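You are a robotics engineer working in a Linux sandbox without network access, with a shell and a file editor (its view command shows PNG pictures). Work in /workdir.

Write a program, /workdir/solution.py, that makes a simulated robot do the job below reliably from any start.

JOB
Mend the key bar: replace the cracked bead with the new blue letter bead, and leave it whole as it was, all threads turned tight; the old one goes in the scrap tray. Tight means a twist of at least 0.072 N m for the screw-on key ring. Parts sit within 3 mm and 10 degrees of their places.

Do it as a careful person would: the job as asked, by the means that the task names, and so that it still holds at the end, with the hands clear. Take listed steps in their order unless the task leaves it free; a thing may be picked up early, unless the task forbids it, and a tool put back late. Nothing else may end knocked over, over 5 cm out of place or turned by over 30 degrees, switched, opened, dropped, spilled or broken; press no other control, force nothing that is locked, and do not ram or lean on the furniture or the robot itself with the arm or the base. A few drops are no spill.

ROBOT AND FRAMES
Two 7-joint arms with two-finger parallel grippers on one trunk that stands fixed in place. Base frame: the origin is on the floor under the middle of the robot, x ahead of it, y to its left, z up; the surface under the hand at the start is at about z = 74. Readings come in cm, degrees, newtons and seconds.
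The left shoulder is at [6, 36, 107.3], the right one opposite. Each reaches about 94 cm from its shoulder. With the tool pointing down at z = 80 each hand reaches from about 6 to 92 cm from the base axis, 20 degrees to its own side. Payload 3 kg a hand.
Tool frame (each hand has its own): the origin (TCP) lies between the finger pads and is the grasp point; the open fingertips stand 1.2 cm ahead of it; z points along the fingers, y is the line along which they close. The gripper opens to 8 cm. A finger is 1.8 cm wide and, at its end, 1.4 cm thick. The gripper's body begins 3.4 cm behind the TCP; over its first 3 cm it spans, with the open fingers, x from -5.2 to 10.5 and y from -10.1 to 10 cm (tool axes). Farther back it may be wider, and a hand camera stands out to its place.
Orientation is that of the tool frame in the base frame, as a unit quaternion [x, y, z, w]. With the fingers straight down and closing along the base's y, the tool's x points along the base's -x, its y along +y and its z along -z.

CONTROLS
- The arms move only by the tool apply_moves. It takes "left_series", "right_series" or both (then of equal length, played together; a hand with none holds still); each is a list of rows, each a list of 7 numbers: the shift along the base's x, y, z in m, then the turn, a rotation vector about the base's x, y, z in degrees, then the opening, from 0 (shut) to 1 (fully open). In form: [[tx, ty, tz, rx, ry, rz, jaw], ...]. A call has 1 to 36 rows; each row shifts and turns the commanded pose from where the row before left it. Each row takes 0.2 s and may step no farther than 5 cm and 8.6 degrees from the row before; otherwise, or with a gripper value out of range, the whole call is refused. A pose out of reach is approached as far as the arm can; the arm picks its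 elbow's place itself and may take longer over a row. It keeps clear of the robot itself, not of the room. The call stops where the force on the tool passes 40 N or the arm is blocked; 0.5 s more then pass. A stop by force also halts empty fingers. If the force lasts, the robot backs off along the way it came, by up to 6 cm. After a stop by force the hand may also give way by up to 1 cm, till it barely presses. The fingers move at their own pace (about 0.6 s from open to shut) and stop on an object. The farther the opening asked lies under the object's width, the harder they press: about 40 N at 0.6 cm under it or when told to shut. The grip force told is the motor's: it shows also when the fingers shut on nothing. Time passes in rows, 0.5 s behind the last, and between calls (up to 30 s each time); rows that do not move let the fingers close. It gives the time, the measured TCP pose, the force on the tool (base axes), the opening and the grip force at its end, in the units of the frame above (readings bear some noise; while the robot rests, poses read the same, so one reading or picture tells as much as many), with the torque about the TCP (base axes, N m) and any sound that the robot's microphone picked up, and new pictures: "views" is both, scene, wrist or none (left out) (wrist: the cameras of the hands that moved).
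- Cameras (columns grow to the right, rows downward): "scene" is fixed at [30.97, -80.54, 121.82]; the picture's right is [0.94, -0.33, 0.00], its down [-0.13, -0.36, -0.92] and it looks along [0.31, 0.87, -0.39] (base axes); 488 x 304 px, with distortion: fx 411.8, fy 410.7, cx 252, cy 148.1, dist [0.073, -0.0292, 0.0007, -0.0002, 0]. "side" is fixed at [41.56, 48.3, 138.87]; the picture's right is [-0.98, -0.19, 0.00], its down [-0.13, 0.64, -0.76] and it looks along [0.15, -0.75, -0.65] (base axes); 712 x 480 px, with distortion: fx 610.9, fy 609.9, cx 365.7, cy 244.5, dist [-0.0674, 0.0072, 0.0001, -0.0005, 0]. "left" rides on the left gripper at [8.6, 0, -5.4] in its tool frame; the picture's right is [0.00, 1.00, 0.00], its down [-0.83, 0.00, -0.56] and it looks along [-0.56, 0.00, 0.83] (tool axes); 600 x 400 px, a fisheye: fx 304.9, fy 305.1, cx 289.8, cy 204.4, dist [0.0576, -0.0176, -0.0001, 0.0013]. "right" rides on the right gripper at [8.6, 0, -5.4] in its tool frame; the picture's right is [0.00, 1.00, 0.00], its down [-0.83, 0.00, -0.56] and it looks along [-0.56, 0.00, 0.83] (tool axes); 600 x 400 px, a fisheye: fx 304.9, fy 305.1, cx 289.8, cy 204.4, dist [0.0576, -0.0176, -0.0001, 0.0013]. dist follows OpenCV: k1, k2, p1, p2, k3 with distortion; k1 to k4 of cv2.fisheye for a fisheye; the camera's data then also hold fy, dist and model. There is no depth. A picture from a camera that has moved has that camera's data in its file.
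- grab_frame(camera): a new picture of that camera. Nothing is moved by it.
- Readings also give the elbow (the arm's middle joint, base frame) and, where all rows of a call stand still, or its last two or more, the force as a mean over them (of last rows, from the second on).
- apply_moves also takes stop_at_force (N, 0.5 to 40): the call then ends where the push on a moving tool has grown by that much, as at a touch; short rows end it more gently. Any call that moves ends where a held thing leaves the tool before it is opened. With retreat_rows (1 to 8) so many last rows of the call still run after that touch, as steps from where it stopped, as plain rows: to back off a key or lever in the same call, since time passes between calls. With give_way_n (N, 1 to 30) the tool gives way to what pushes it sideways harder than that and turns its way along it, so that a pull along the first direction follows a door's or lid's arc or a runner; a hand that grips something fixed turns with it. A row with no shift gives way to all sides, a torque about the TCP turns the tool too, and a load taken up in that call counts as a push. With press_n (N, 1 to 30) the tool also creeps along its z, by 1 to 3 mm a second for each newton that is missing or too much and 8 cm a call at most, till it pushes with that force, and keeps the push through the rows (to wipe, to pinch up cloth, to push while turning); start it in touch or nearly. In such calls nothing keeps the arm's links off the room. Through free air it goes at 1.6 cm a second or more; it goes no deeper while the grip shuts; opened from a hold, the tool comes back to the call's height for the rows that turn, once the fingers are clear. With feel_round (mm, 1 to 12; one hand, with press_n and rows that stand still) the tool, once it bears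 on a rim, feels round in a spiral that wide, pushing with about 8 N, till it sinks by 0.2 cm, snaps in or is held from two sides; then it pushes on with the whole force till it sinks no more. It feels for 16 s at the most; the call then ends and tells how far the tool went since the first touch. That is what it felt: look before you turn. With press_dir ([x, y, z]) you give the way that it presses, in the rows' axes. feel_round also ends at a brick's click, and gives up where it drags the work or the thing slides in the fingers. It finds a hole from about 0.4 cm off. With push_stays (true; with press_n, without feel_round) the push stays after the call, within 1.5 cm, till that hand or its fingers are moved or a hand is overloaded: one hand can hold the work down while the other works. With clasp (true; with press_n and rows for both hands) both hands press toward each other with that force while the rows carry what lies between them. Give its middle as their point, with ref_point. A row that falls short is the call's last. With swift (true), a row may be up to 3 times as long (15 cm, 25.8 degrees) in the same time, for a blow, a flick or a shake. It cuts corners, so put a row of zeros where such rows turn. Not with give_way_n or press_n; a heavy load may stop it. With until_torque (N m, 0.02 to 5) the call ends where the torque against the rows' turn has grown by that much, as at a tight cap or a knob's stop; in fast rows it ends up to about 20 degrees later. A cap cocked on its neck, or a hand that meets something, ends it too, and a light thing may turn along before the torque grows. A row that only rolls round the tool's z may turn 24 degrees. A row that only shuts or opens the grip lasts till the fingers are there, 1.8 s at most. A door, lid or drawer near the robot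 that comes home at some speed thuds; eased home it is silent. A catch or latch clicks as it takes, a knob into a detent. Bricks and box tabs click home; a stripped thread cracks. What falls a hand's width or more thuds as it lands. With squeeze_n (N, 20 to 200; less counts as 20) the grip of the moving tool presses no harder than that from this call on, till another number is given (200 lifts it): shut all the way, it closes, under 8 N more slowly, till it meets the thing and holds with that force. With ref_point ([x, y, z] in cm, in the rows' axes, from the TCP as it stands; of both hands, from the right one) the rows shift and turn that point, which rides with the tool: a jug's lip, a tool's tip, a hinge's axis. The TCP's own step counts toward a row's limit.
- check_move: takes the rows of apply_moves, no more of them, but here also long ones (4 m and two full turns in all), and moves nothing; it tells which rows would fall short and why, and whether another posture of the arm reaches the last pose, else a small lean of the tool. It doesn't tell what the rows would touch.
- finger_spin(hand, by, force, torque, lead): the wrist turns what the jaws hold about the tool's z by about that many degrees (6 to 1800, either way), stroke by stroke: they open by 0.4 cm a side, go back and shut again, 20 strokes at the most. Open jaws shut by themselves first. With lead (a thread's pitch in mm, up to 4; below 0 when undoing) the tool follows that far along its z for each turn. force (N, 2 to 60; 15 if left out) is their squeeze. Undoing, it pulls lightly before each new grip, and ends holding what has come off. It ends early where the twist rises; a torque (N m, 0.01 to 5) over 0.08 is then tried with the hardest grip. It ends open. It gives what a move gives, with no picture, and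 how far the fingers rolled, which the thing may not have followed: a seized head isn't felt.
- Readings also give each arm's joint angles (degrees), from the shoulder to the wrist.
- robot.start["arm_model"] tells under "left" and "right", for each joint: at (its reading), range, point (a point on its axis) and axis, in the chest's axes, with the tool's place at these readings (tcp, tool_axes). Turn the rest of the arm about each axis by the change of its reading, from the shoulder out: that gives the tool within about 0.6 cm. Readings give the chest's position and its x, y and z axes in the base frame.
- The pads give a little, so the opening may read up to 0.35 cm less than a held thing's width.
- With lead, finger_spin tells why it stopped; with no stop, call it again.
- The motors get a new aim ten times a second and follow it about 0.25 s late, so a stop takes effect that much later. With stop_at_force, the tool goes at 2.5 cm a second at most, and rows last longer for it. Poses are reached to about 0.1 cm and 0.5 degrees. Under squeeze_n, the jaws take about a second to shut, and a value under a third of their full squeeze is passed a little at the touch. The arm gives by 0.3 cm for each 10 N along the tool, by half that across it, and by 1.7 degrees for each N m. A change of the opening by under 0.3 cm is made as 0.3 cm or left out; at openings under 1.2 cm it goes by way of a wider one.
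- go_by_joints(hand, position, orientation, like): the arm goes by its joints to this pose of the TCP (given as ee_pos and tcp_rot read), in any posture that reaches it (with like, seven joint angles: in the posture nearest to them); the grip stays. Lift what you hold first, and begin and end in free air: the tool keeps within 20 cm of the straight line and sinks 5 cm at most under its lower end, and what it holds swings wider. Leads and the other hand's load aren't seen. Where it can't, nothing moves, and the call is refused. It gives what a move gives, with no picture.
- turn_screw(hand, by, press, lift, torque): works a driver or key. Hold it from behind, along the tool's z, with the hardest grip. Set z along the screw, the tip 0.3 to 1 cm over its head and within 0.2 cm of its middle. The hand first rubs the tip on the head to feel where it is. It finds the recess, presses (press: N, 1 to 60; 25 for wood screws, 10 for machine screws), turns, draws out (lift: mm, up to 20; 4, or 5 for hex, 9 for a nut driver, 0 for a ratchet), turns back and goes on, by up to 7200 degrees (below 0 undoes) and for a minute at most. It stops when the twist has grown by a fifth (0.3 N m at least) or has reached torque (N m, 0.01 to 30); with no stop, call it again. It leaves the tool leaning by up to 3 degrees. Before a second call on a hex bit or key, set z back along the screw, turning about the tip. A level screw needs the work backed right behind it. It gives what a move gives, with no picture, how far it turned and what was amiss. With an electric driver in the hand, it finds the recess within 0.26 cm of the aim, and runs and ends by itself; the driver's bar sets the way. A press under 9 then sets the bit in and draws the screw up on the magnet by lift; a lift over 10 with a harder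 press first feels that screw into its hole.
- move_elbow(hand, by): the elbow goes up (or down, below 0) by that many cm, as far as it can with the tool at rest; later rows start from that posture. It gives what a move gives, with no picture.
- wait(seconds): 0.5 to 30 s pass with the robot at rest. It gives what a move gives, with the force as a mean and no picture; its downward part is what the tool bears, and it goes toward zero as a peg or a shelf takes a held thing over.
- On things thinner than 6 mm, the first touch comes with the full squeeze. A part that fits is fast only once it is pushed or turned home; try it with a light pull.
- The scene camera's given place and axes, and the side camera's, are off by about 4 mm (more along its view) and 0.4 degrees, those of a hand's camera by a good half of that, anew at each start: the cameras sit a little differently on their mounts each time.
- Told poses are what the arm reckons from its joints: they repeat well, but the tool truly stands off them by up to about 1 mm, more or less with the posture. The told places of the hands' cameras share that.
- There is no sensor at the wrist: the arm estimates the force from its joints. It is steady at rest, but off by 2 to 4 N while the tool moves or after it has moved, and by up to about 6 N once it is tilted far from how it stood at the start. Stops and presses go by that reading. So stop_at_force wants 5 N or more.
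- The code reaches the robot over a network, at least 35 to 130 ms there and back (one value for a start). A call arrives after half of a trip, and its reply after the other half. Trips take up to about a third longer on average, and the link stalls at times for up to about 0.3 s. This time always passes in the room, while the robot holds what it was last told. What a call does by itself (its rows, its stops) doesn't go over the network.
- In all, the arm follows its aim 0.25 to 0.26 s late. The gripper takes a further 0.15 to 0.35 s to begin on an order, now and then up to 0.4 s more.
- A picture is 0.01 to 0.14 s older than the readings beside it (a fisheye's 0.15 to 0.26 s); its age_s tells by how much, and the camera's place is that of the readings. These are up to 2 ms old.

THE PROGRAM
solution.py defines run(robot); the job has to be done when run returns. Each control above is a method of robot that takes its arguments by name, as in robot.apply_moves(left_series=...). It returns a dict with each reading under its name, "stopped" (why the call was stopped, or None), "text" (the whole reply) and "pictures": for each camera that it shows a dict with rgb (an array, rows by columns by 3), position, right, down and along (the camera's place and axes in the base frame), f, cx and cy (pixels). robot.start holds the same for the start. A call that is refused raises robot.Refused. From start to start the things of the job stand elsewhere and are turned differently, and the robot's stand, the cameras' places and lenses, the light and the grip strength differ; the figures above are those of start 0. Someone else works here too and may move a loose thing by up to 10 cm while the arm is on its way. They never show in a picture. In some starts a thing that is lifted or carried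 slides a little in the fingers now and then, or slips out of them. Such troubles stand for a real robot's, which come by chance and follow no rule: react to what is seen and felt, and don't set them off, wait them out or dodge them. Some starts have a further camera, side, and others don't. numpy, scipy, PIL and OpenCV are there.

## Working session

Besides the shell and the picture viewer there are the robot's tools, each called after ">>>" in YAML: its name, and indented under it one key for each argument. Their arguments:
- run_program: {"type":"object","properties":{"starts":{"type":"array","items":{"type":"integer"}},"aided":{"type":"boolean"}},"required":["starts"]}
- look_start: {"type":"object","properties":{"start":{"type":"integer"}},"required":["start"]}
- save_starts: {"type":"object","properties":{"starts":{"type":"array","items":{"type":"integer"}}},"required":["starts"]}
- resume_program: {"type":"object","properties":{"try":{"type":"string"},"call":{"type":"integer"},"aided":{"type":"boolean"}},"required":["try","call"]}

Start 0 reads:
clock: 0.0
left_ee_pos: [53.38, 9.37, 114.24]
left_tcp_rot: [-0.001, 1.0, 0.001, 0.0]
left_wrist_force: [-0.1, -0.1, -0.1]
left_wrist_torque: [0.01, -0.02, -0.01]
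left_finger_gap: 8.01
left_grip_force: 0.1
left_joint angles: [23.3, -3.2, 5.9, 111.7, 0.3, 71.5, 29.2]
left_elbow: [11.6, 32.69, 139.31]
right_ee_pos: [45.79, -35.06, 105.17]
right_tcp_rot: [0.0, 1.0, 0.0, 0.0]
right_wrist_force: [0.0, 0.0, 0.0]
right_wrist_torque: [0.0, 0.0, 0.0]
right_finger_gap: 8.01
right_grip_force: 0.0
right_joint angles: [1.0, -25.0, 0.3, 147.3, 0.2, 57.6, 1.2]
right_elbow: [0.11, -36.11, 139.42]
chest position: [0.0, -0.02, 107.31]
chest axes: [[1.0, 0.0, 0.0], [0.0, 1.0, 0.0], [0.0, 0.0, 1.0]]
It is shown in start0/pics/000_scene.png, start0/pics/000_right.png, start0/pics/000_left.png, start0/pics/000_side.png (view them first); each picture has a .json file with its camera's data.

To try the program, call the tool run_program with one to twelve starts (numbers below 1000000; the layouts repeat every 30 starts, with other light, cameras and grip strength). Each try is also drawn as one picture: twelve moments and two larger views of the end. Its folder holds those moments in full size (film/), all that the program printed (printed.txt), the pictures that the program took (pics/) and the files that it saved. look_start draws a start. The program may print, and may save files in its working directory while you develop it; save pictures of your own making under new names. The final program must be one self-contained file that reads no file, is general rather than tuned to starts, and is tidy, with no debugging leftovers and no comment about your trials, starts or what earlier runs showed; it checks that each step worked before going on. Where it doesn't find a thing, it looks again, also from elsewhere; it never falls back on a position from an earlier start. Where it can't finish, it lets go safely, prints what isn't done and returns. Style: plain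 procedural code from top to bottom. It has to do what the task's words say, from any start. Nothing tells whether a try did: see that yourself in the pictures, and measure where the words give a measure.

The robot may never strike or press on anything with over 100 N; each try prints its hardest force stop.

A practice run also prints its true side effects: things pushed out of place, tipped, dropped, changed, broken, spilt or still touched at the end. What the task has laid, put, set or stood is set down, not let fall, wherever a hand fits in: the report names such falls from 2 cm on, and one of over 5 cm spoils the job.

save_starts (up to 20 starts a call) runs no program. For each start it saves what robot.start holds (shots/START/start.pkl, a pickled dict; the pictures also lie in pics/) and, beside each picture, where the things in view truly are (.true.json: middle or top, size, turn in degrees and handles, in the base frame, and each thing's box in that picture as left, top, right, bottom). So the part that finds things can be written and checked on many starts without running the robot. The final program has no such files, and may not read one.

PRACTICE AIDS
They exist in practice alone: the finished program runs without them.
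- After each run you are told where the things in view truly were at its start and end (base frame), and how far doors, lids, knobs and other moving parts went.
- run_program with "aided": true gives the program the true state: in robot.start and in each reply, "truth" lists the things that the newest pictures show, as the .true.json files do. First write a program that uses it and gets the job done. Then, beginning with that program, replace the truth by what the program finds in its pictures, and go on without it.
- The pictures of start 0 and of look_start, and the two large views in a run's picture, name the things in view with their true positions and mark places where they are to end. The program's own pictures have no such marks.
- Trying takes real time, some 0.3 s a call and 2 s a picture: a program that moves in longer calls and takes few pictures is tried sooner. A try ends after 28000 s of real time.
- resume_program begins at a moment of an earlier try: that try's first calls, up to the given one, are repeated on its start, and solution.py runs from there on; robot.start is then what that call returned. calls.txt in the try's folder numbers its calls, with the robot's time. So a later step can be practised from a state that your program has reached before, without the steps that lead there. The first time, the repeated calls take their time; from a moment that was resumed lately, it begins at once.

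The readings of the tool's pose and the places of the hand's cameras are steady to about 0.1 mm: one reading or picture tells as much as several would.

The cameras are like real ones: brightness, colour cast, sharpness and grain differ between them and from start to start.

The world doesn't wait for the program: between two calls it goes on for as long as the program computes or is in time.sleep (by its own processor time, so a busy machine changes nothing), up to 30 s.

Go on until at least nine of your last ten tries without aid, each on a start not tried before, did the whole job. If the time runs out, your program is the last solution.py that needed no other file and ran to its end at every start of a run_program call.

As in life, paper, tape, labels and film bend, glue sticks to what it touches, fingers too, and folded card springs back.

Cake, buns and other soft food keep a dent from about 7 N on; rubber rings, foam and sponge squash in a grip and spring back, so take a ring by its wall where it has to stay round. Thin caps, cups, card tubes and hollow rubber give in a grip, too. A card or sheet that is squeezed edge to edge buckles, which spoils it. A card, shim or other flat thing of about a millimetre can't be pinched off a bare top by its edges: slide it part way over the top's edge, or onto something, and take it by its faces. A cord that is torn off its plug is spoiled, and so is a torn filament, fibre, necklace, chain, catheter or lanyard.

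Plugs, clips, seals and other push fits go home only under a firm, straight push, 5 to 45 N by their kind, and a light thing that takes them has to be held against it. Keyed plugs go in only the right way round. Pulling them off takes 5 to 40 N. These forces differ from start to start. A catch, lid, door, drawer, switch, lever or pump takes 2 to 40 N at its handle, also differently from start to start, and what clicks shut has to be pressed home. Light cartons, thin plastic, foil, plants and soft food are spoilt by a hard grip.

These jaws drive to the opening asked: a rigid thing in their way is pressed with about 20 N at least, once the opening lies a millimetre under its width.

```bash
cd /workdir; ls -laR . | head -50; for f in start0/pics/*.json; do echo $f; cat $f; echo; done; nproc; free -g; python3 -c "import cv2, scipy, numpy; print(cv2.__version__, scipy.__version__, numpy.__version__)"
```

```text
.:
total 16
drwxr-xr-x  4 agent agent 4096 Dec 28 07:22 .
drwxr-xr-x 22 root  root  4096 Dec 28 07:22 ..
drwxr-xr-x  2 agent agent 4096 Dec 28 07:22 pics
drwxr-xr-x  3 agent agent 4096 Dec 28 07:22 start0

./pics:
total 8
drwxr-xr-x 2 agent agent 4096 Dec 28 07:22 .
drwxr-xr-x 4 agent agent 4096 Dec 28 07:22 ..

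./start0:
total 12
drwxr-xr-x 3 agent agent 4096 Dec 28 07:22 .
drwxr-xr-x 4 agent agent 4096 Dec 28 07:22 ..
drwxr-xr-x 2 agent agent 4096 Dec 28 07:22 pics

./start0/pics:
total 1492
drwxr-xr-x 2 agent agent   4096 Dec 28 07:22 .
drwxr-xr-x 3 agent agent   4096 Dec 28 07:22 ..
-rw-r--r-- 1 agent agent    267 Jan  1  1970 000_left.json
-rw-r--r-- 1 agent agent 397331 Jan  1  1970 000_left.png
-rw-r--r-- 1 agent agent    271 Jan  1  1970 000_right.json
-rw-r--r-- 1 agent agent 337853 Jan  1  1970 000_right.png
-rw-r--r-- 1 agent agent    275 Jan  1  1970 000_scene.json
-rw-r--r-- 1 agent agent 217322 Jan  1  1970 000_scene.png
-rw-r--r-- 1 agent agent    271 Jan  1  1970 000_side.json
-rw-r--r-- 1 agent agent 538820 Jan  1  1970 000_side.png
start0/pics/000_left.json
{"position": [44.79, 9.34, 119.69], "right": [-0.002, 1.0, 0.0023], "down": [0.8267, 0.0003, 0.5626], "along": [0.5626, 0.003, -0.8267], "f": 304.9, "cx": 289.8, "cy": 204.4, "fy": 305.1, "dist": [0.0576, -0.0176, -0.0001, 0.0013], "model": "fisheye", "age_s": 0.225}
start0/pics/000_right.json
{"position": [37.27, -35.08, 110.58], "right": [-0.0009, 1.0, 0.002], "down": [0.8267, -0.0003, 0.5627], "along": [0.5627, 0.0022, -0.8267], "f": 304.9, "cx": 289.8, "cy": 204.4, "fy": 305.1, "dist": [0.0576, -0.0176, -0.0001, 0.0013], "model": "fisheye", "age_s": 0.209}
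start0/pics/000_scene.json
{"position": [30.97, -80.54, 121.82], "right": [0.9436, -0.3312, 0.0], "down": [-0.1278, -0.3641, -0.9226], "along": [0.3055, 0.8705, -0.3858], "f": 411.8, "cx": 252.0, "cy": 148.1, "fy": 410.7, "dist": [0.073, -0.0292, 0.0007, -0.0002, 0], "model": "radial", "age_s": 0.046}
start0/pics/000_side.json
{"position": [41.56, 48.3, 138.87], "right": [-0.981, -0.1941, 0.0], "down": [-0.1261, 0.6377, -0.7599], "along": [0.1475, -0.7455, -0.65], "f": 610.9, "cx": 365.7, "cy": 244.5, "fy": 609.9, "dist": [-0.0674, 0.0072, 0.0001, -0.0005, 0], "model": "radial", "age_s": 0.07}
2
               total        used        free      shared  buff/cache   available
Mem:               3           0           3           0           0           3
Swap:              0           0           0
4.12.0 1.16.1 2.3.5
```

View /workdir/start0/pics/000_scene.png

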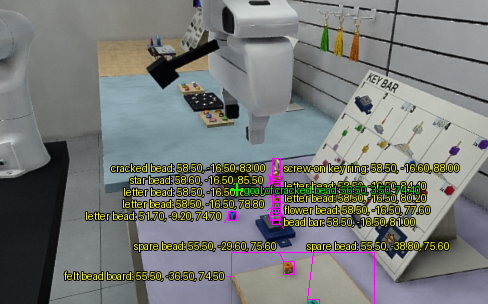

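View /workdir/start0/pics/000_right.png

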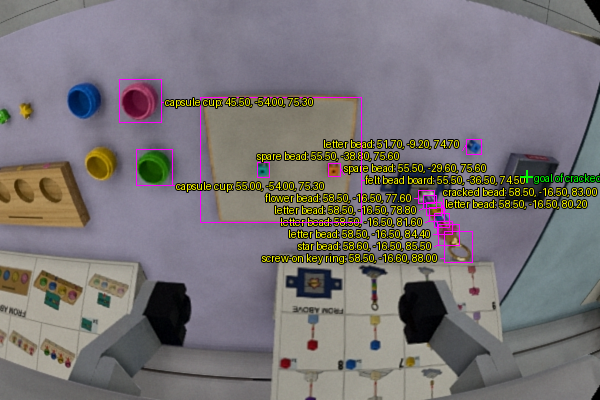

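View /workdir/start0/pics/000_left.png

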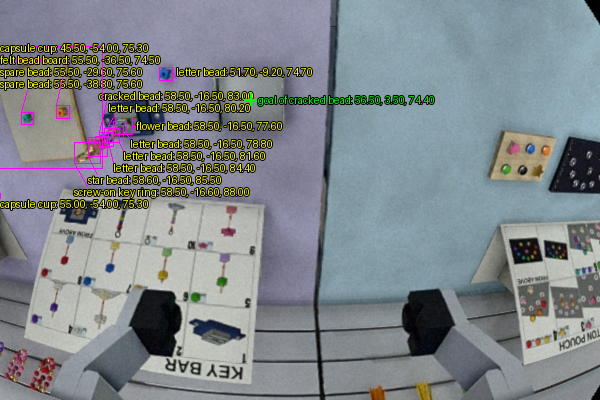

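View /workdir/start0/pics/000_side.png

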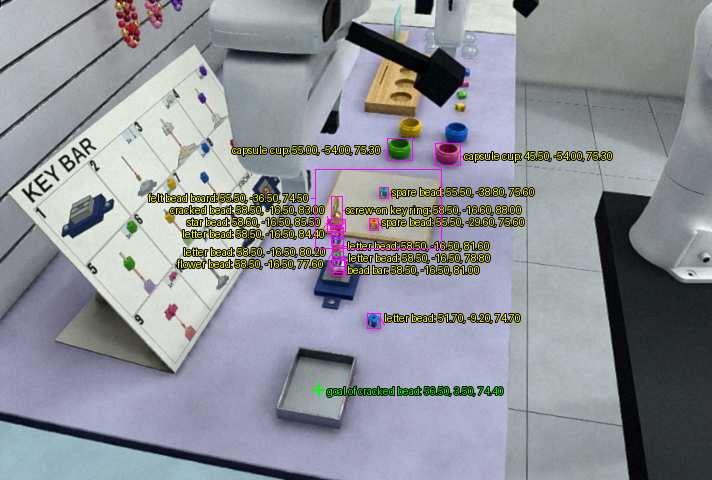

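>>> save_starts:
  starts: [0,1,2,3,4,5,6,7,8,9,10,11,12,13,14,15,16,17,18,19]

```text
shots/0: start.pkl, pics/000_scene.true.json, pics/000_right.true.json, pics/000_left.true.json, pics/000_side.true.json
shots/1: start.pkl, pics/000_scene.true.json, pics/000_right.true.json, pics/000_left.true.json, pics/000_side.true.json
shots/2: start.pkl, pics/000_scene.true.json, pics/000_right.true.json, pics/000_left.true.json, pics/000_side.true.json
shots/3: start.pkl, pics/000_scene.true.json, pics/000_right.true.json, pics/000_left.true.json, pics/000_side.true.json
shots/4: start.pkl, pics/000_scene.true.json, pics/000_right.true.json, pics/000_left.true.json, pics/000_side.true.json
shots/5: start.pkl, pics/000_scene.true.json, pics/000_right.true.json, pics/000_left.true.json, pics/000_side.true.json
shots/6: start.pkl, pics/000_scene.true.json, pics/000_right.true.json, pics/000_left.true.json, pics/000_side.true.json
shots/7: start.pkl, pics/000_scene.true.json, pics/000_right.true.json, pics/000_left.true.json, pics/000_side.true.json
shots/8: start.pkl, pics/000_scene.true.json, pics/000_right.true.json, pics/000_left.true.json, pics/000_side.true.json
shots/9: start.pkl, pics/000_scene.true.json, pics/000_right.true.json, pics/000_left.true.json, pics/000_side.true.json
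shots/10: start.pkl, pics/000_scene.true.json, pics/000_right.true.json, pics/000_left.true.json, pics/000_side.true.json
shots/11: start.pkl, pics/000_scene.true.json, pics/000_right.true.json, pics/000_left.true.json, pics/000_side.true.json
shots/12: start.pkl, pics/000_scene.true.json, pics/000_right.true.json, pics/000_left.true.json, pics/000_side.true.json
shots/13: start.pkl, pics/000_scene.true.json, pics/000_right.true.json, pics/000_left.true.json, pics/000_side.true.json
shots/14: start.pkl, pics/000_scene.true.json, pics/000_right.true.json, pics/000_left.true.json, pics/000_side.true.json
shots/15: start.pkl, pics/000_scene.true.json, pics/000_right.true.json, pics/000_left.true.json, pics/000_side.true.json
shots/16: start.pkl, pics/000_scene.true.json, pics/000_right.true.json, pics/000_left.true.json, pics/000_side.true.json
shots/17: start.pkl, pics/000_scene.true.json, pics/000_right.true.json, pics/000_left.true.json, pics/000_side.true.json
shots/18: start.pkl, pics/000_scene.true.json, pics/000_right.true.json, pics/000_left.true.json, pics/000_side.true.json
shots/19: start.pkl, pics/000_scene.true.json, pics/000_right.true.json, pics/000_left.true.json, pics/000_side.true.json
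```

>>> save_starts:
  starts: [20,21,22,23,24,25,26,27,28,29]

```text
shots/20: start.pkl, pics/000_scene.true.json, pics/000_right.true.json, pics/000_left.true.json, pics/000_side.true.json
shots/21: start.pkl, pics/000_scene.true.json, pics/000_right.true.json, pics/000_left.true.json, pics/000_side.true.json
shots/22: start.pkl, pics/000_scene.true.json, pics/000_right.true.json, pics/000_left.true.json, pics/000_side.true.json
shots/23: start.pkl, pics/000_scene.true.json, pics/000_right.true.json, pics/000_left.true.json, pics/000_side.true.json
shots/24: start.pkl, pics/000_scene.true.json, pics/000_right.true.json, pics/000_left.true.json, pics/000_side.true.json
shots/25: start.pkl, pics/000_scene.true.json, pics/000_right.true.json, pics/000_left.true.json, pics/000_side.true.json
shots/26: start.pkl, pics/000_scene.true.json, pics/000_right.true.json, pics/000_left.true.json, pics/000_side.true.json
shots/27: start.pkl, pics/000_scene.true.json, pics/000_right.true.json, pics/000_left.true.json, pics/000_side.true.json
shots/28: start.pkl, pics/000_scene.true.json, pics/000_right.true.json, pics/000_left.true.json, pics/000_side.true.json
shots/29: start.pkl, pics/000_scene.true.json, pics/000_right.true.json, pics/000_left.true.json, pics/000_side.true.json
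```

```bash
cd /workdir; ls -R shots/0 shots/1; cat shots/0/pics/000_side.true.json; python3 -c "
import pickle
s=pickle.load(open('shots/0/start.pkl','rb'))
for k,v in s.items():
    if k=='pictures':
        for c,p in v.items(): print(c,{a:(b if a!='rgb' else b.shape) for a,b in p.items()})
    else: print(k,v)
"
```

```text
shots/0:
pics
start.pkl

shots/0/pics:
000_left.json
000_left.png
000_left.true.json
000_right.json
000_right.png
000_right.true.json
000_scene.json
000_scene.png
000_scene.true.json
000_side.json
000_side.png
000_side.true.json

shots/1:
pics
start.pkl

shots/1/pics:
000_left.json
000_left.png
000_left.true.json
000_right.json
000_right.png
000_right.true.json
000_scene.json
000_scene.png
000_scene.true.json
000_side.json
000_side.png
000_side.true.json
{"time_s": 0.0, "things": [{"name": "bead bar", "centre": [58.5, -16.5, 81.0], "size": [1.2, 1.2, 11.5], "yaw": -90.0, "tilt": 0, "foot_top_z": [75.2, 86.7], "box": [333, 270, 343, 275]}, {"name": "flower bead", "centre": [58.5, -16.5, 77.6], "size": [2.2, 2.2, 0.9], "yaw": -90.0, "tilt": 0, "foot_top_z": [77.2, 78.1], "box": [330, 260, 345, 272]}, {"name": "letter bead", "centre": [58.5, -16.5, 78.8], "size": [1.4, 1.4, 1.4], "yaw": -90.0, "tilt": 0, "foot_top_z": [78.1, 79.5], "box": [332, 256, 344, 266]}, {"name": "letter bead", "centre": [58.5, -16.5, 80.2], "size": [1.4, 1.4, 1.4], "yaw": -90.0, "tilt": 0, "foot_top_z": [79.5, 80.9], "box": [332, 247, 343, 259]}, {"name": "letter bead", "centre": [58.5, -16.5, 81.6], "size": [1.4, 1.4, 1.4], "yaw": -90.0, "tilt": 0, "foot_top_z": [80.9, 82.3], "box": [332, 239, 343, 251]}, {"name": "letter bead", "centre": [51.7, -9.2, 74.7], "size": [1.4, 1.4, 1.4], "yaw": 65.0, "tilt": 0, "foot_top_z": [74.0, 75.4], "box": [367, 313, 380, 328]}, {"name":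 "letter bead", "centre": [58.5, -16.5, 84.4], "size": [1.4, 1.4, 1.4], "yaw": -90.0, "tilt": 0, "foot_top_z": [83.7, 85.1], "box": [331, 227, 343, 237]}, {"name": "star bead", "centre": [58.6, -16.5, 85.5], "size": [2.5, 2.4, 0.9], "yaw": -90.0, "tilt": 0, "foot_top_z": [85.1, 86.0], "box": [327, 219, 345, 231]}, {"name": "screw-on key ring", "centre": [58.5, -16.6, 88.0], "size": [2.8, 1.5, 4.1], "yaw": -90.0, "tilt": 0, "foot_top_z": [86.0, 90.0], "box": [331, 196, 342, 224]}, {"name": "cracked bead", "centre": [58.5, -16.5, 83.0], "size": [1.4, 1.4, 1.4], "yaw": -90.0, "tilt": 0, "foot_top_z": [82.3, 83.7], "box": [331, 232, 343, 245]}, {"name": "scrap tray", "top": [56.5, 3.5, 74.4], "size": [9.0, 7.0], "yaw": -90.0}, {"name": "spare bead", "centre": [55.5, -38.8, 75.6], "size": [1.4, 1.4, 1.4], "yaw": -86.0, "tilt": 0, "foot_top_z": [74.9, 76.3], "box": [379, 187, 388, 198]}, {"name": "spare bead", "centre": [55.5, -29.6, 75.6], "size": [1.4, 1.4, 1.4], "yaw": -89.0, "tilt": 0, "foot_top_z": [74.9, 76.3], "box": [369, 218, 378, 230]}, {"name": "felt bead board", "centre": [55.5, -36.5, 74.5], "size": [19.0, 19.0, 0.9], "yaw": -90.0, "tilt": 0, "foot_top_z": [74.0, 74.9], "box": [315, 169, 441, 248]}, {"name": "capsule cup", "centre": [45.5, -54.0, 75.3], "size": [4.7, 4.7, 2.7], "yaw": -90.0, "tilt": 0, "foot_top_z": [74.0, 76.7], "box": [435, 143, 460, 165]}, {"name": "capsule cup", "centre": [55.0, -54.0, 75.3], "size": [4.7, 4.7, 2.7], "yaw": -90.0, "tilt": 0, "foot_top_z": [74.0, 76.7], "box": [387, 138, 412, 160]}]}stopped None
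text clock: 0.0
left_ee_pos: [53.38, 9.37, 114.24]
left_tcp_rot: [-0.001, 1.0, 0.001, 0.0]
left_wrist_force: [-0.1, -0.1, -0.1]
left_wrist_torque: [0.01, -0.02, -0.01]
left_finger_gap: 8.01
left_grip_force: 0.1
left_joint angles: [23.3, -3.2, 5.9, 111.7, 0.3, 71.5, 29.2]
left_elbow: [11.6, 32.69, 139.31]
right_ee_pos: [45.79, -35.06, 105.17]
right_tcp_rot: [0.0, 1.0, 0.0, 0.0]
right_wrist_force: [0.0, 0.0, 0.0]
right_wrist_torque: [0.0, 0.0, 0.0]
right_finger_gap: 8.01
right_grip_force: 0.0
right_joint angles: [1.0, -25.0, 0.3, 147.3, 0.2, 57.6, 1.2]
right_elbow: [0.11, -36.11, 139.42]
chest position: [0.0, -0.02, 107.31]
chest axes: [[1.0, 0.0, 0.0], [0.0, 1.0, 0.0], [0.0, 0.0, 1.0]]
clock 0.0
left_ee_pos [53.38, 9.37, 114.24]
left_tcp_rot [-0.001, 1.0, 0.001, 0.0]
left_wrist_force [-0.1, -0.1, -0.1]
left_wrist_torque [0.01, -0.02, -0.01]
left_finger_gap 8.01
left_grip_force 0.1
left_joint angles [23.3, -3.2, 5.9, 111.7, 0.3, 71.5, 29.2]
left_elbow [11.6, 32.69, 139.31]
right_ee_pos [45.79, -35.06, 105.17]
right_tcp_rot [0.0, 1.0, 0.0, 0.0]
right_wrist_force [0.0, 0.0, 0.0]
right_wrist_torque [0.0, 0.0, 0.0]
right_finger_gap 8.01
right_grip_force 0.0
right_joint angles [1.0, -25.0, 0.3, 147.3, 0.2, 57.6, 1.2]
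right_elbow [0.11, -36.11, 139.42]
chest position [0.0, -0.02, 107.31]
chest axes [[1.0, 0.0, 0.0], [0.0, 1.0, 0.0], [0.0, 0.0, 1.0]]
scene {'position': array([ 30.97, -80.54, 121.82]), 'right': array([ 0.9436, -0.3312,  0.    ]), 'down': array([-0.1278, -0.3641, -0.9226]), 'along': array([ 0.3055,  0.8705, -0.3858]), 'f': 411.8, 'cx': 252.0, 'cy': 148.1, 'fy': 410.7, 'dist': array([ 0.073 , -0.0292,  0.0007, -0.0002,  0.    ]), 'model': 'radial', 'age_s': 0.046, 'rgb': (304, 488, 3)}
right {'position': array([ 37.27, -35.08, 110.58]), 'right': array([-9.e-04,  1.e+00,  2.e-03]), 'down': array([ 8.267e-01, -3.000e-04,  5.627e-01]), 'along': array([ 0.5627,  0.0022, -0.8267]), 'f': 304.9, 'cx': 289.8, 'cy': 204.4, 'fy': 305.1, 'dist': array([ 0.0576, -0.0176, -0.0001,  0.0013]), 'model': 'fisheye', 'age_s': 0.209, 'rgb': (400, 600, 3)}
left {'position': array([ 44.79,   9.34, 119.69]), 'right': array([-0.002 ,  1.    ,  0.0023]), 'down': array([8.267e-01, 3.000e-04, 5.626e-01]), 'along': array([ 0.5626,  0.003 , -0.8267]), 'f': 304.9, 'cx': 289.8, 'cy': 204.4, 'fy': 305.1, 'dist': array([ 0.0576, -0.0176, -0.0001,  0.0013]), 'model': 'fisheye', 'age_s': 0.225, 'rgb': (400, 600, 3)}
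side {'position': array([ 41.56,  48.3 , 138.87]), 'right': array([-0.981 , -0.1941,  0.    ]), 'down': array([-0.1261,  0.6377, -0.7599]), 'along': array([ 0.1475, -0.7455, -0.65  ]), 'f': 610.9, 'cx': 365.7, 'cy': 244.5, 'fy': 609.9, 'dist': array([-0.0674,  0.0072,  0.0001, -0.0005,  0.    ]), 'model': 'radial', 'age_s': 0.07, 'rgb': (480, 712, 3)}
arm_model {'left': {'at': [23.27, -3.16, 5.94, 111.65, 0.29, 71.51, 29.18], 'range': [[-164.0, 164.0], [-99.0, 99.0], [-164.0, 164.0], [6.0, 174.0], [-164.0, 164.0], [-33.0, 179.0], [-209.0, 119.0]], 'point': [[6.0, 36.0, 0.0], [6.0, 36.0, 0.0], [4.4, 36.69, 31.55], [11.59, 32.67, 32.0], [45.67, 13.64, 27.64], [45.67, 13.64, 27.64], [53.36, 9.37, 16.94]], 'axis': [[0.0, 0.0, -1.0], [0.3951, 0.9186, 0.0], [0.0506, -0.0218, -0.9985], [0.4879, 0.8729, 0.0057], [-0.8286, 0.4611, 0.3174], [0.4865, 0.8737, 0.0009], [-0.0002, -0.0009, 1.0]], 'slides': [False, False, False, False, False, False, False], 'tcp': [53.37, 9.38, 6.94], 'tool_axes': [[-1.0, -0.0012, -0.0002], [-0.0012, 1.0, 0.0009], [0.0002, 0.0009, -1.0]]}, 'right': {'at': [0.98, -24.99, 0.34, 147.32, 0.21, 57.64, 1.18], 'range': [[-164.0, 164.0], [-99.0, 99.0], [-164.0, 164.0], [6.0, 174.0], [-164.0, 164.0], [-33.0, 179.0], [-209.0, 119.0]], 'point': [[6.0, -36.0, 0.0], [6.0, -36.0, 0.0], [-7.35, -36.23, 28.64], [0.13, -36.05, 32.13], [36.98, -35.26, 18.56], [36.98, -35.26, 18.56], [45.78, -35.07, 7.87]], 'axis': [[0.0, 0.0, 1.0], [-0.017, 0.9999, 0.0], [-0.4224, -0.0072, 0.9064], [-0.0225, 0.9997, -0.0025], [0.8448, 0.0177, -0.5348], [-0.0205, 0.9998, 0.0006], [0.0005, 0.0006, -1.0]], 'slides': [False, False, False, False, False, False, False], 'tcp': [45.79, -35.06, -2.13], 'tool_axes': [[-1.0, 0.0002, -0.0005], [0.0002, 1.0, 0.0006], [0.0005, 0.0006, -1.0]]}}
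```

```bash
cd /workdir; cat > summ.py <<'E'
import json,pickle,glob
for s in range(30):
    T={}
    st=pickle.load(open(f'shots/{s}/start.pkl','rb'))
    L=[]
    for f in sorted(glob.glob(f'shots/{s}/pics/*.true.json')):
        for t in json.load(open(f))['things']:
            k=(t['name'],tuple(t.get('centre',t.get('top'))))
            T[k]=t
    print('==',s,list(st['pictures']),'L',st['left_ee_pos'],'R',st['right_ee_pos'],'chest',st['chest position'], st['chest axes'][0])
    for k,t in sorted(T.items(),key=lambda a:(a[0][1][2])):
        print('    ',k,t['size'],t['yaw'],t.get('tilt'))
E
python3 summ.py | head -120
```

```text
== 0 ['scene', 'right', 'left', 'side'] L [53.38, 9.37, 114.24] R [45.79, -35.06, 105.17] chest [0.0, -0.02, 107.31] [1.0, 0.0, 0.0]
     ('scrap tray', (56.5, 3.5, 74.4)) [9.0, 7.0] -90.0 None
     ('felt bead board', (55.5, -36.5, 74.5)) [19.0, 19.0, 0.9] -90.0 0
     ('letter bead', (51.7, -9.2, 74.7)) [1.4, 1.4, 1.4] 65.0 0
     ('capsule cup', (45.5, -54.0, 75.3)) [4.7, 4.7, 2.7] -90.0 0
     ('capsule cup', (55.0, -54.0, 75.3)) [4.7, 4.7, 2.7] -90.0 0
     ('spare bead', (55.5, -38.8, 75.6)) [1.4, 1.4, 1.4] -86.0 0
     ('spare bead', (55.5, -29.6, 75.6)) [1.4, 1.4, 1.4] -89.0 0
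     ('flower bead', (58.5, -16.5, 77.6)) [2.2, 2.2, 0.9] -90.0 0
     ('letter bead', (58.5, -16.5, 78.8)) [1.4, 1.4, 1.4] -90.0 0
     ('letter bead', (58.5, -16.5, 80.2)) [1.4, 1.4, 1.4] -90.0 0
     ('bead bar', (58.5, -16.5, 81.0)) [1.2, 1.2, 11.5] -90.0 0
     ('letter bead', (58.5, -16.5, 81.6)) [1.4, 1.4, 1.4] -90.0 0
     ('cracked bead', (58.5, -16.5, 83.0)) [1.4, 1.4, 1.4] -90.0 0
     ('letter bead', (58.5, -16.5, 84.4)) [1.4, 1.4, 1.4] -90.0 0
     ('star bead', (58.6, -16.5, 85.5)) [2.5, 2.4, 0.9] -90.0 0
     ('screw-on key ring', (58.5, -16.6, 88.0)) [2.8, 1.5, 4.1] -90.0 0
== 1 ['scene', 'right', 'left', 'side'] L [55.42, 1.96, 107.48] R [45.18, -30.81, 110.68] chest [-0.01, 0.0, 107.3] [1.0, 0.0, 0.0]
     ('scrap tray', (66.5, -1.5, 74.4)) [9.0, 7.0] -90.0 None
     ('felt bead board', (65.5, -41.5, 74.5)) [19.0, 19.0, 0.9] -90.0 0
     ('letter bead', (60.8, -27.3, 74.7)) [1.4, 1.4, 1.4] 106.0 0
     ('scrap tray', (66.5, -1.5, 75.1)) [10.0, 8.0, 2.2] -90.0 0
     ('spare bead', (65.5, -34.6, 75.6)) [1.4, 1.4, 1.4] -89.0 0
     ('spare bead', (65.5, -43.8, 75.6)) [1.4, 1.4, 1.4] -86.0 0
     ('flower bead', (68.5, -21.5, 77.6)) [2.2, 2.2, 0.9] -90.0 0
     ('letter bead', (68.5, -21.5, 78.8)) [1.4, 1.4, 1.4] -90.0 0
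     ('letter bead', (68.5, -21.5, 80.2)) [1.4, 1.4, 1.4] -90.0 0
     ('letter bead', (68.5, -21.5, 81.6)) [1.4, 1.4, 1.4] -90.0 0
     ('cracked bead', (68.5, -21.5, 83.0)) [1.4, 1.4, 1.4] -90.0 0
     ('letter bead', (68.5, -21.5, 84.4)) [1.4, 1.4, 1.4] -90.0 0
     ('star bead', (68.6, -21.5, 85.5)) [2.5, 2.4, 0.9] -90.0 0
     ('screw-on key ring', (68.5, -21.6, 88.0)) [2.8, 1.5, 4.1] -90.0 0
== 2 ['scene', 'right', 'left', 'side'] L [47.76, 21.48, 106.98] R [51.14, -22.41, 114.02] chest [0.0, 0.01, 107.29] [1.0, -0.0004, 0.0]
     ('scrap tray', (66.5, 13.5, 74.4)) [9.0, 7.0] -90.0 None
     ('felt bead board', (65.5, -26.5, 74.5)) [19.0, 19.0, 0.9] -90.0 0
     ('letter bead', (54.2, -11.4, 74.7)) [1.4, 1.4, 1.4] -141.0 0
     ('scrap tray', (66.5, 13.5, 75.1)) [10.0, 8.0, 2.2] -90.0 0
     ('capsule cup', (55.5, -44.0, 75.3)) [4.7, 4.7, 2.7] -90.0 0
     ('spare bead', (65.5, -19.6, 75.6)) [1.4, 1.4, 1.4] -89.0 0
     ('spare bead', (65.5, -28.8, 75.6)) [1.4, 1.4, 1.4] -86.0 0
     ('flower bead', (68.5, -6.5, 77.6)) [2.2, 2.2, 0.9] -90.0 0
     ('letter bead', (68.5, -6.5, 78.8)) [1.4, 1.4, 1.4] -90.0 0
     ('letter bead', (68.5, -6.5, 80.2)) [1.4, 1.4, 1.4] -90.0 0
     ('bead bar', (68.5, -6.5, 81.0)) [1.2, 1.2, 11.5] -90.0 0
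     ('letter bead', (68.5, -6.5, 81.6)) [1.4, 1.4, 1.4] -90.0 0
     ('cracked bead', (68.5, -6.5, 83.0)) [1.4, 1.4, 1.4] -90.0 0
     ('letter bead', (68.5, -6.5, 84.4)) [1.4, 1.4, 1.4] -90.0 0
     ('star bead', (68.6, -6.5, 85.5)) [2.5, 2.4, 0.9] -90.0 0
     ('screw-on key ring', (68.5, -6.6, 88.0)) [2.8, 1.5, 4.1] -90.0 0
== 3 ['scene', 'right', 'left', 'side'] L [65.21, 22.65, 110.85] R [58.76, -37.49, 114.58] chest [-0.01, 0.0, 107.3] [1.0, -0.0004, 0.0]
     ('scrap tray', (75.2, 2.6, 74.4)) [9.0, 7.0] 38.0 None
     ('felt bead board', (75.5, -26.5, 74.5)) [19.0, 19.0, 0.9] -90.0 0
     ('letter bead', (87.9, -7.6, 74.7)) [1.4, 1.4, 1.4] -20.0 0
     ('scrap tray', (75.2, 2.6, 75.1)) [10.0, 8.0, 2.2] 38.0 0
     ('capsule cup', (65.5, -44.0, 75.3)) [4.7, 4.7, 2.7] -90.0 0
     ('capsule cup', (64.5, -52.5, 75.3)) [4.7, 4.7, 2.7] -90.0 0
     ('capsule cup', (75.0, -44.0, 75.3)) [4.7, 4.7, 2.7] -90.0 0
     ('spare bead', (75.5, -28.8, 75.6)) [1.4, 1.4, 1.4] -86.0 0
     ('flower bead', (78.5, -6.5, 77.6)) [2.2, 2.2, 0.9] -90.0 0
     ('letter bead', (78.5, -6.5, 78.8)) [1.4, 1.4, 1.4] -90.0 0
     ('letter bead', (78.5, -6.5, 80.2)) [1.4, 1.4, 1.4] -90.0 0
     ('letter bead', (78.5, -6.5, 81.6)) [1.4, 1.4, 1.4] -90.0 0
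     ('cracked bead', (78.5, -6.5, 83.0)) [1.4, 1.4, 1.4] -90.0 0
     ('letter bead', (78.5, -6.5, 84.4)) [1.4, 1.4, 1.4] -90.0 0
     ('star bead', (78.6, -6.5, 85.5)) [2.5, 2.4, 0.9] -90.0 0
     ('screw-on key ring', (78.5, -6.6, 88.0)) [2.8, 1.5, 4.1] -90.0 0
== 4 ['scene', 'right', 'left', 'side'] L [58.52, 30.11, 113.94] R [60.76, -31.15, 114.13] chest [0.01, -0.01, 107.3] [1.0, -0.0004, 0.0]
     ('scrap tray', (76.5, 18.5, 74.4)) [9.0, 7.0] -90.0 None
     ('felt bead board', (72.3, -19.7, 74.5)) [19.0, 19.0, 0.9] -116.0 0
     ('capsule cup', (65.5, -39.0, 75.3)) [4.7, 4.7, 2.7] -90.0 0
     ('capsule cup', (75.0, -39.0, 75.3)) [4.7, 4.7, 2.7] -90.0 0
     ('capsule cup', (64.5, -47.5, 75.3)) [4.7, 4.7, 2.7] -90.0 0
     ('capsule cup', (74.0, -47.5, 75.3)) [4.7, 4.7, 2.7] -90.0 0
     ('letter bead', (81.3, -19.4, 75.6)) [1.4, 1.4, 1.4] 5.0 0
     ('spare bead', (71.3, -21.8, 75.6)) [1.4, 1.4, 1.4] -112.0 0
     ('flower bead', (78.5, -1.5, 77.6)) [2.2, 2.2, 0.9] -90.0 0
     ('letter bead', (78.5, -1.5, 78.8)) [1.4, 1.4, 1.4] -90.0 0
     ('letter bead', (78.5, -1.5, 80.2)) [1.4, 1.4, 1.4] -90.0 0
     ('letter bead', (78.5, -1.5, 81.6)) [1.4, 1.4, 1.4] -90.0 0
     ('cracked bead', (78.5, -1.5, 83.0)) [1.4, 1.4, 1.4] -90.0 0
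     ('letter bead', (78.5, -1.5, 84.4)) [1.4, 1.4, 1.4] -90.0 0
     ('star bead', (78.6, -1.5, 85.5)) [2.5, 2.4, 0.9] -90.0 0
     ('screw-on key ring', (78.5, -1.6, 88.0)) [2.8, 1.5, 4.1] -90.0 0
== 5 ['scene', 'right', 'left', 'side'] L [56.19, 16.83, 109.8] R [46.23, -29.27, 112.42] chest [-0.01, -0.01, 107.29] [1.0, -0.0004, 0.0]
     ('scrap tray', (66.5, 3.5, 74.4)) [9.0, 7.0] -90.0 None
     ('felt bead board', (60.9, -34.8, 74.5)) [19.0, 19.0, 0.9] -52.0 0
     ('scrap tray', (66.5, 3.5, 75.1)) [10.0, 8.0, 2.2] -90.0 0
     ('letter bead', (49.9, -31.6, 75.6)) [1.4, 1.4, 1.4] 93.0 0
     ('spare bead', (56.6, -29.4, 75.6)) [1.4, 1.4, 1.4] -51.0 0
     ('spare bead', (62.3, -36.6, 75.6)) [1.4, 1.4, 1.4] -48.0 0
     ('flower bead', (68.5, -16.5, 77.6)) [2.2, 2.2, 0.9] -90.0 0
     ('letter bead', (68.5, -16.5, 78.8)) [1.4, 1.4, 1.4] -90.0 0
     ('letter bead', (68.5, -16.5, 80.2)) [1.4, 1.4, 1.4] -90.0 0
     ('letter bead', (68.5, -16.5, 81.6)) [1.4, 1.4, 1.4] -90.0 0
     ('cracked bead', (68.5, -16.5, 83.0)) [1.4, 1.4, 1.4] -90.0 0
     ('letter bead', (68.5, -16.5, 84.4)) [1.4, 1.4, 1.4] -90.0 0
     ('star bead', (68.6, -16.5, 85.5)) [2.5, 2.4, 0.9] -90.0 0
     ('screw-on key ring', (68.5, -16.6, 88.0)) [2.8, 1.5, 4.1] -90.0 0
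== 6 ['scene', 'right', 'left', 'side'] L [62.29, 15.69, 110.77] R [59.45, -29.23, 111.47] chest [0.01, -0.01, 107.28] [1.0, 0.0, 0.0]
     ('scrap tray', (85.3, -1.1, 74.4)) [9.0, 7.0] 98.0 None
     ('felt bead board', (75.5, -26.5, 74.5)) [19.0, 19.0, 0.9] -90.0 0
     ('letter bead', (90.8, -15.8, 74.7)) [1.4, 1.4, 1.4] -104.0 0
     ('capsule cup', (65.5, -44.0, 75.3)) [4.7, 4.7, 2.7] -90.0 0
     ('capsule cup', (75.0, -44.0, 75.3)) [4.7, 4.7, 2.7] -90.0 0
     ('spare bead', (75.5, -28.8, 75.6)) [1.4, 1.4, 1.4] -86.0 0
     ('spare bead', (75.5, -19.6, 75.6)) [1.4, 1.4, 1.4] -89.0 0
     ('flower bead', (78.5, -6.5, 77.6)) [2.2, 2.2, 0.9] -90.0 0
     ('letter bead', (78.5, -6.5, 78.8)) [1.4, 1.4, 1.4] -90.0 0
     ('letter bead', (78.5, -6.5, 80.2)) [1.4, 1.4, 1.4] -90.0 0
     ('bead bar', (78.5, -6.5, 81.0)) [1.2, 1.2, 11.5] -90.0 0
     ('letter bead', (78.5, -6.5, 81.6)) [1.4, 1.4, 1.4] -90.0 0
     ('cracked bead', (78.5, -6.5, 83.0)) [1.4, 1.4, 1.4] -90.0 0
     ('letter bead', (78.5, -6.5, 84.4)) [1.4, 1.4, 1.4] -90.0 0
     ('star bead', (78.6, -6.5, 85.5)) [2.5, 2.4, 0.9] -90.0 0
     ('screw-on key ring', (78.5, -6.6, 88.0)) [2.8, 1.5, 4.1] -90.0 0
== 7 ['scene', 'right', 'left', 'side'] L [66.62, 10.89, 108.05] R [52.54, -41.3, 104.78] chest [-0.01, -0.0, 107.3] [1.0, 0.0, 0.0]
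     ('scrap tray', (66.5, -1.5, 74.4)) [9.0, 7.0] -90.0 None
     ('felt bead board', (65.5, -41.5, 74.5)) [19.0, 19.0, 0.9] -90.0 0
     ('letter bead', (58.1, -17.5, 74.7)) [1.4, 1.4, 1.4] 67.0 0
     ('scrap tray', (66.5, -1.5, 75.1)) [10.0, 8.0, 2.2] -90.0 0Traceback (most recent call last):
  File "/workdir/summ.py", line 12, in <module>
    print('    ',k,t['size'],t['yaw'],t.get('tilt'))
    ~~~~~^^^^^^^^^^^^^^^^^^^^^^^^^^^^^^^^^^^^^^^^^^^
BrokenPipeError: [Errno 32] Broken pipe
```

```bash
cd /workdir; mkdir -p v; python3 -c "
from PIL import Image
a=Image.open('shots/0/pics/000_side.png').crop((270,170,420,350)).resize((750,900),Image.LANCZOS)
b=Image.open('shots/0/pics/000_right.png').crop((370,120,520,300)).resize((750,900),Image.LANCZOS)
c=Image.new('RGB',(1500,900));c.paste(a,(0,0));c.paste(b,(750,0));c.save('v/a.png')
"
```

```text
(no output)
```

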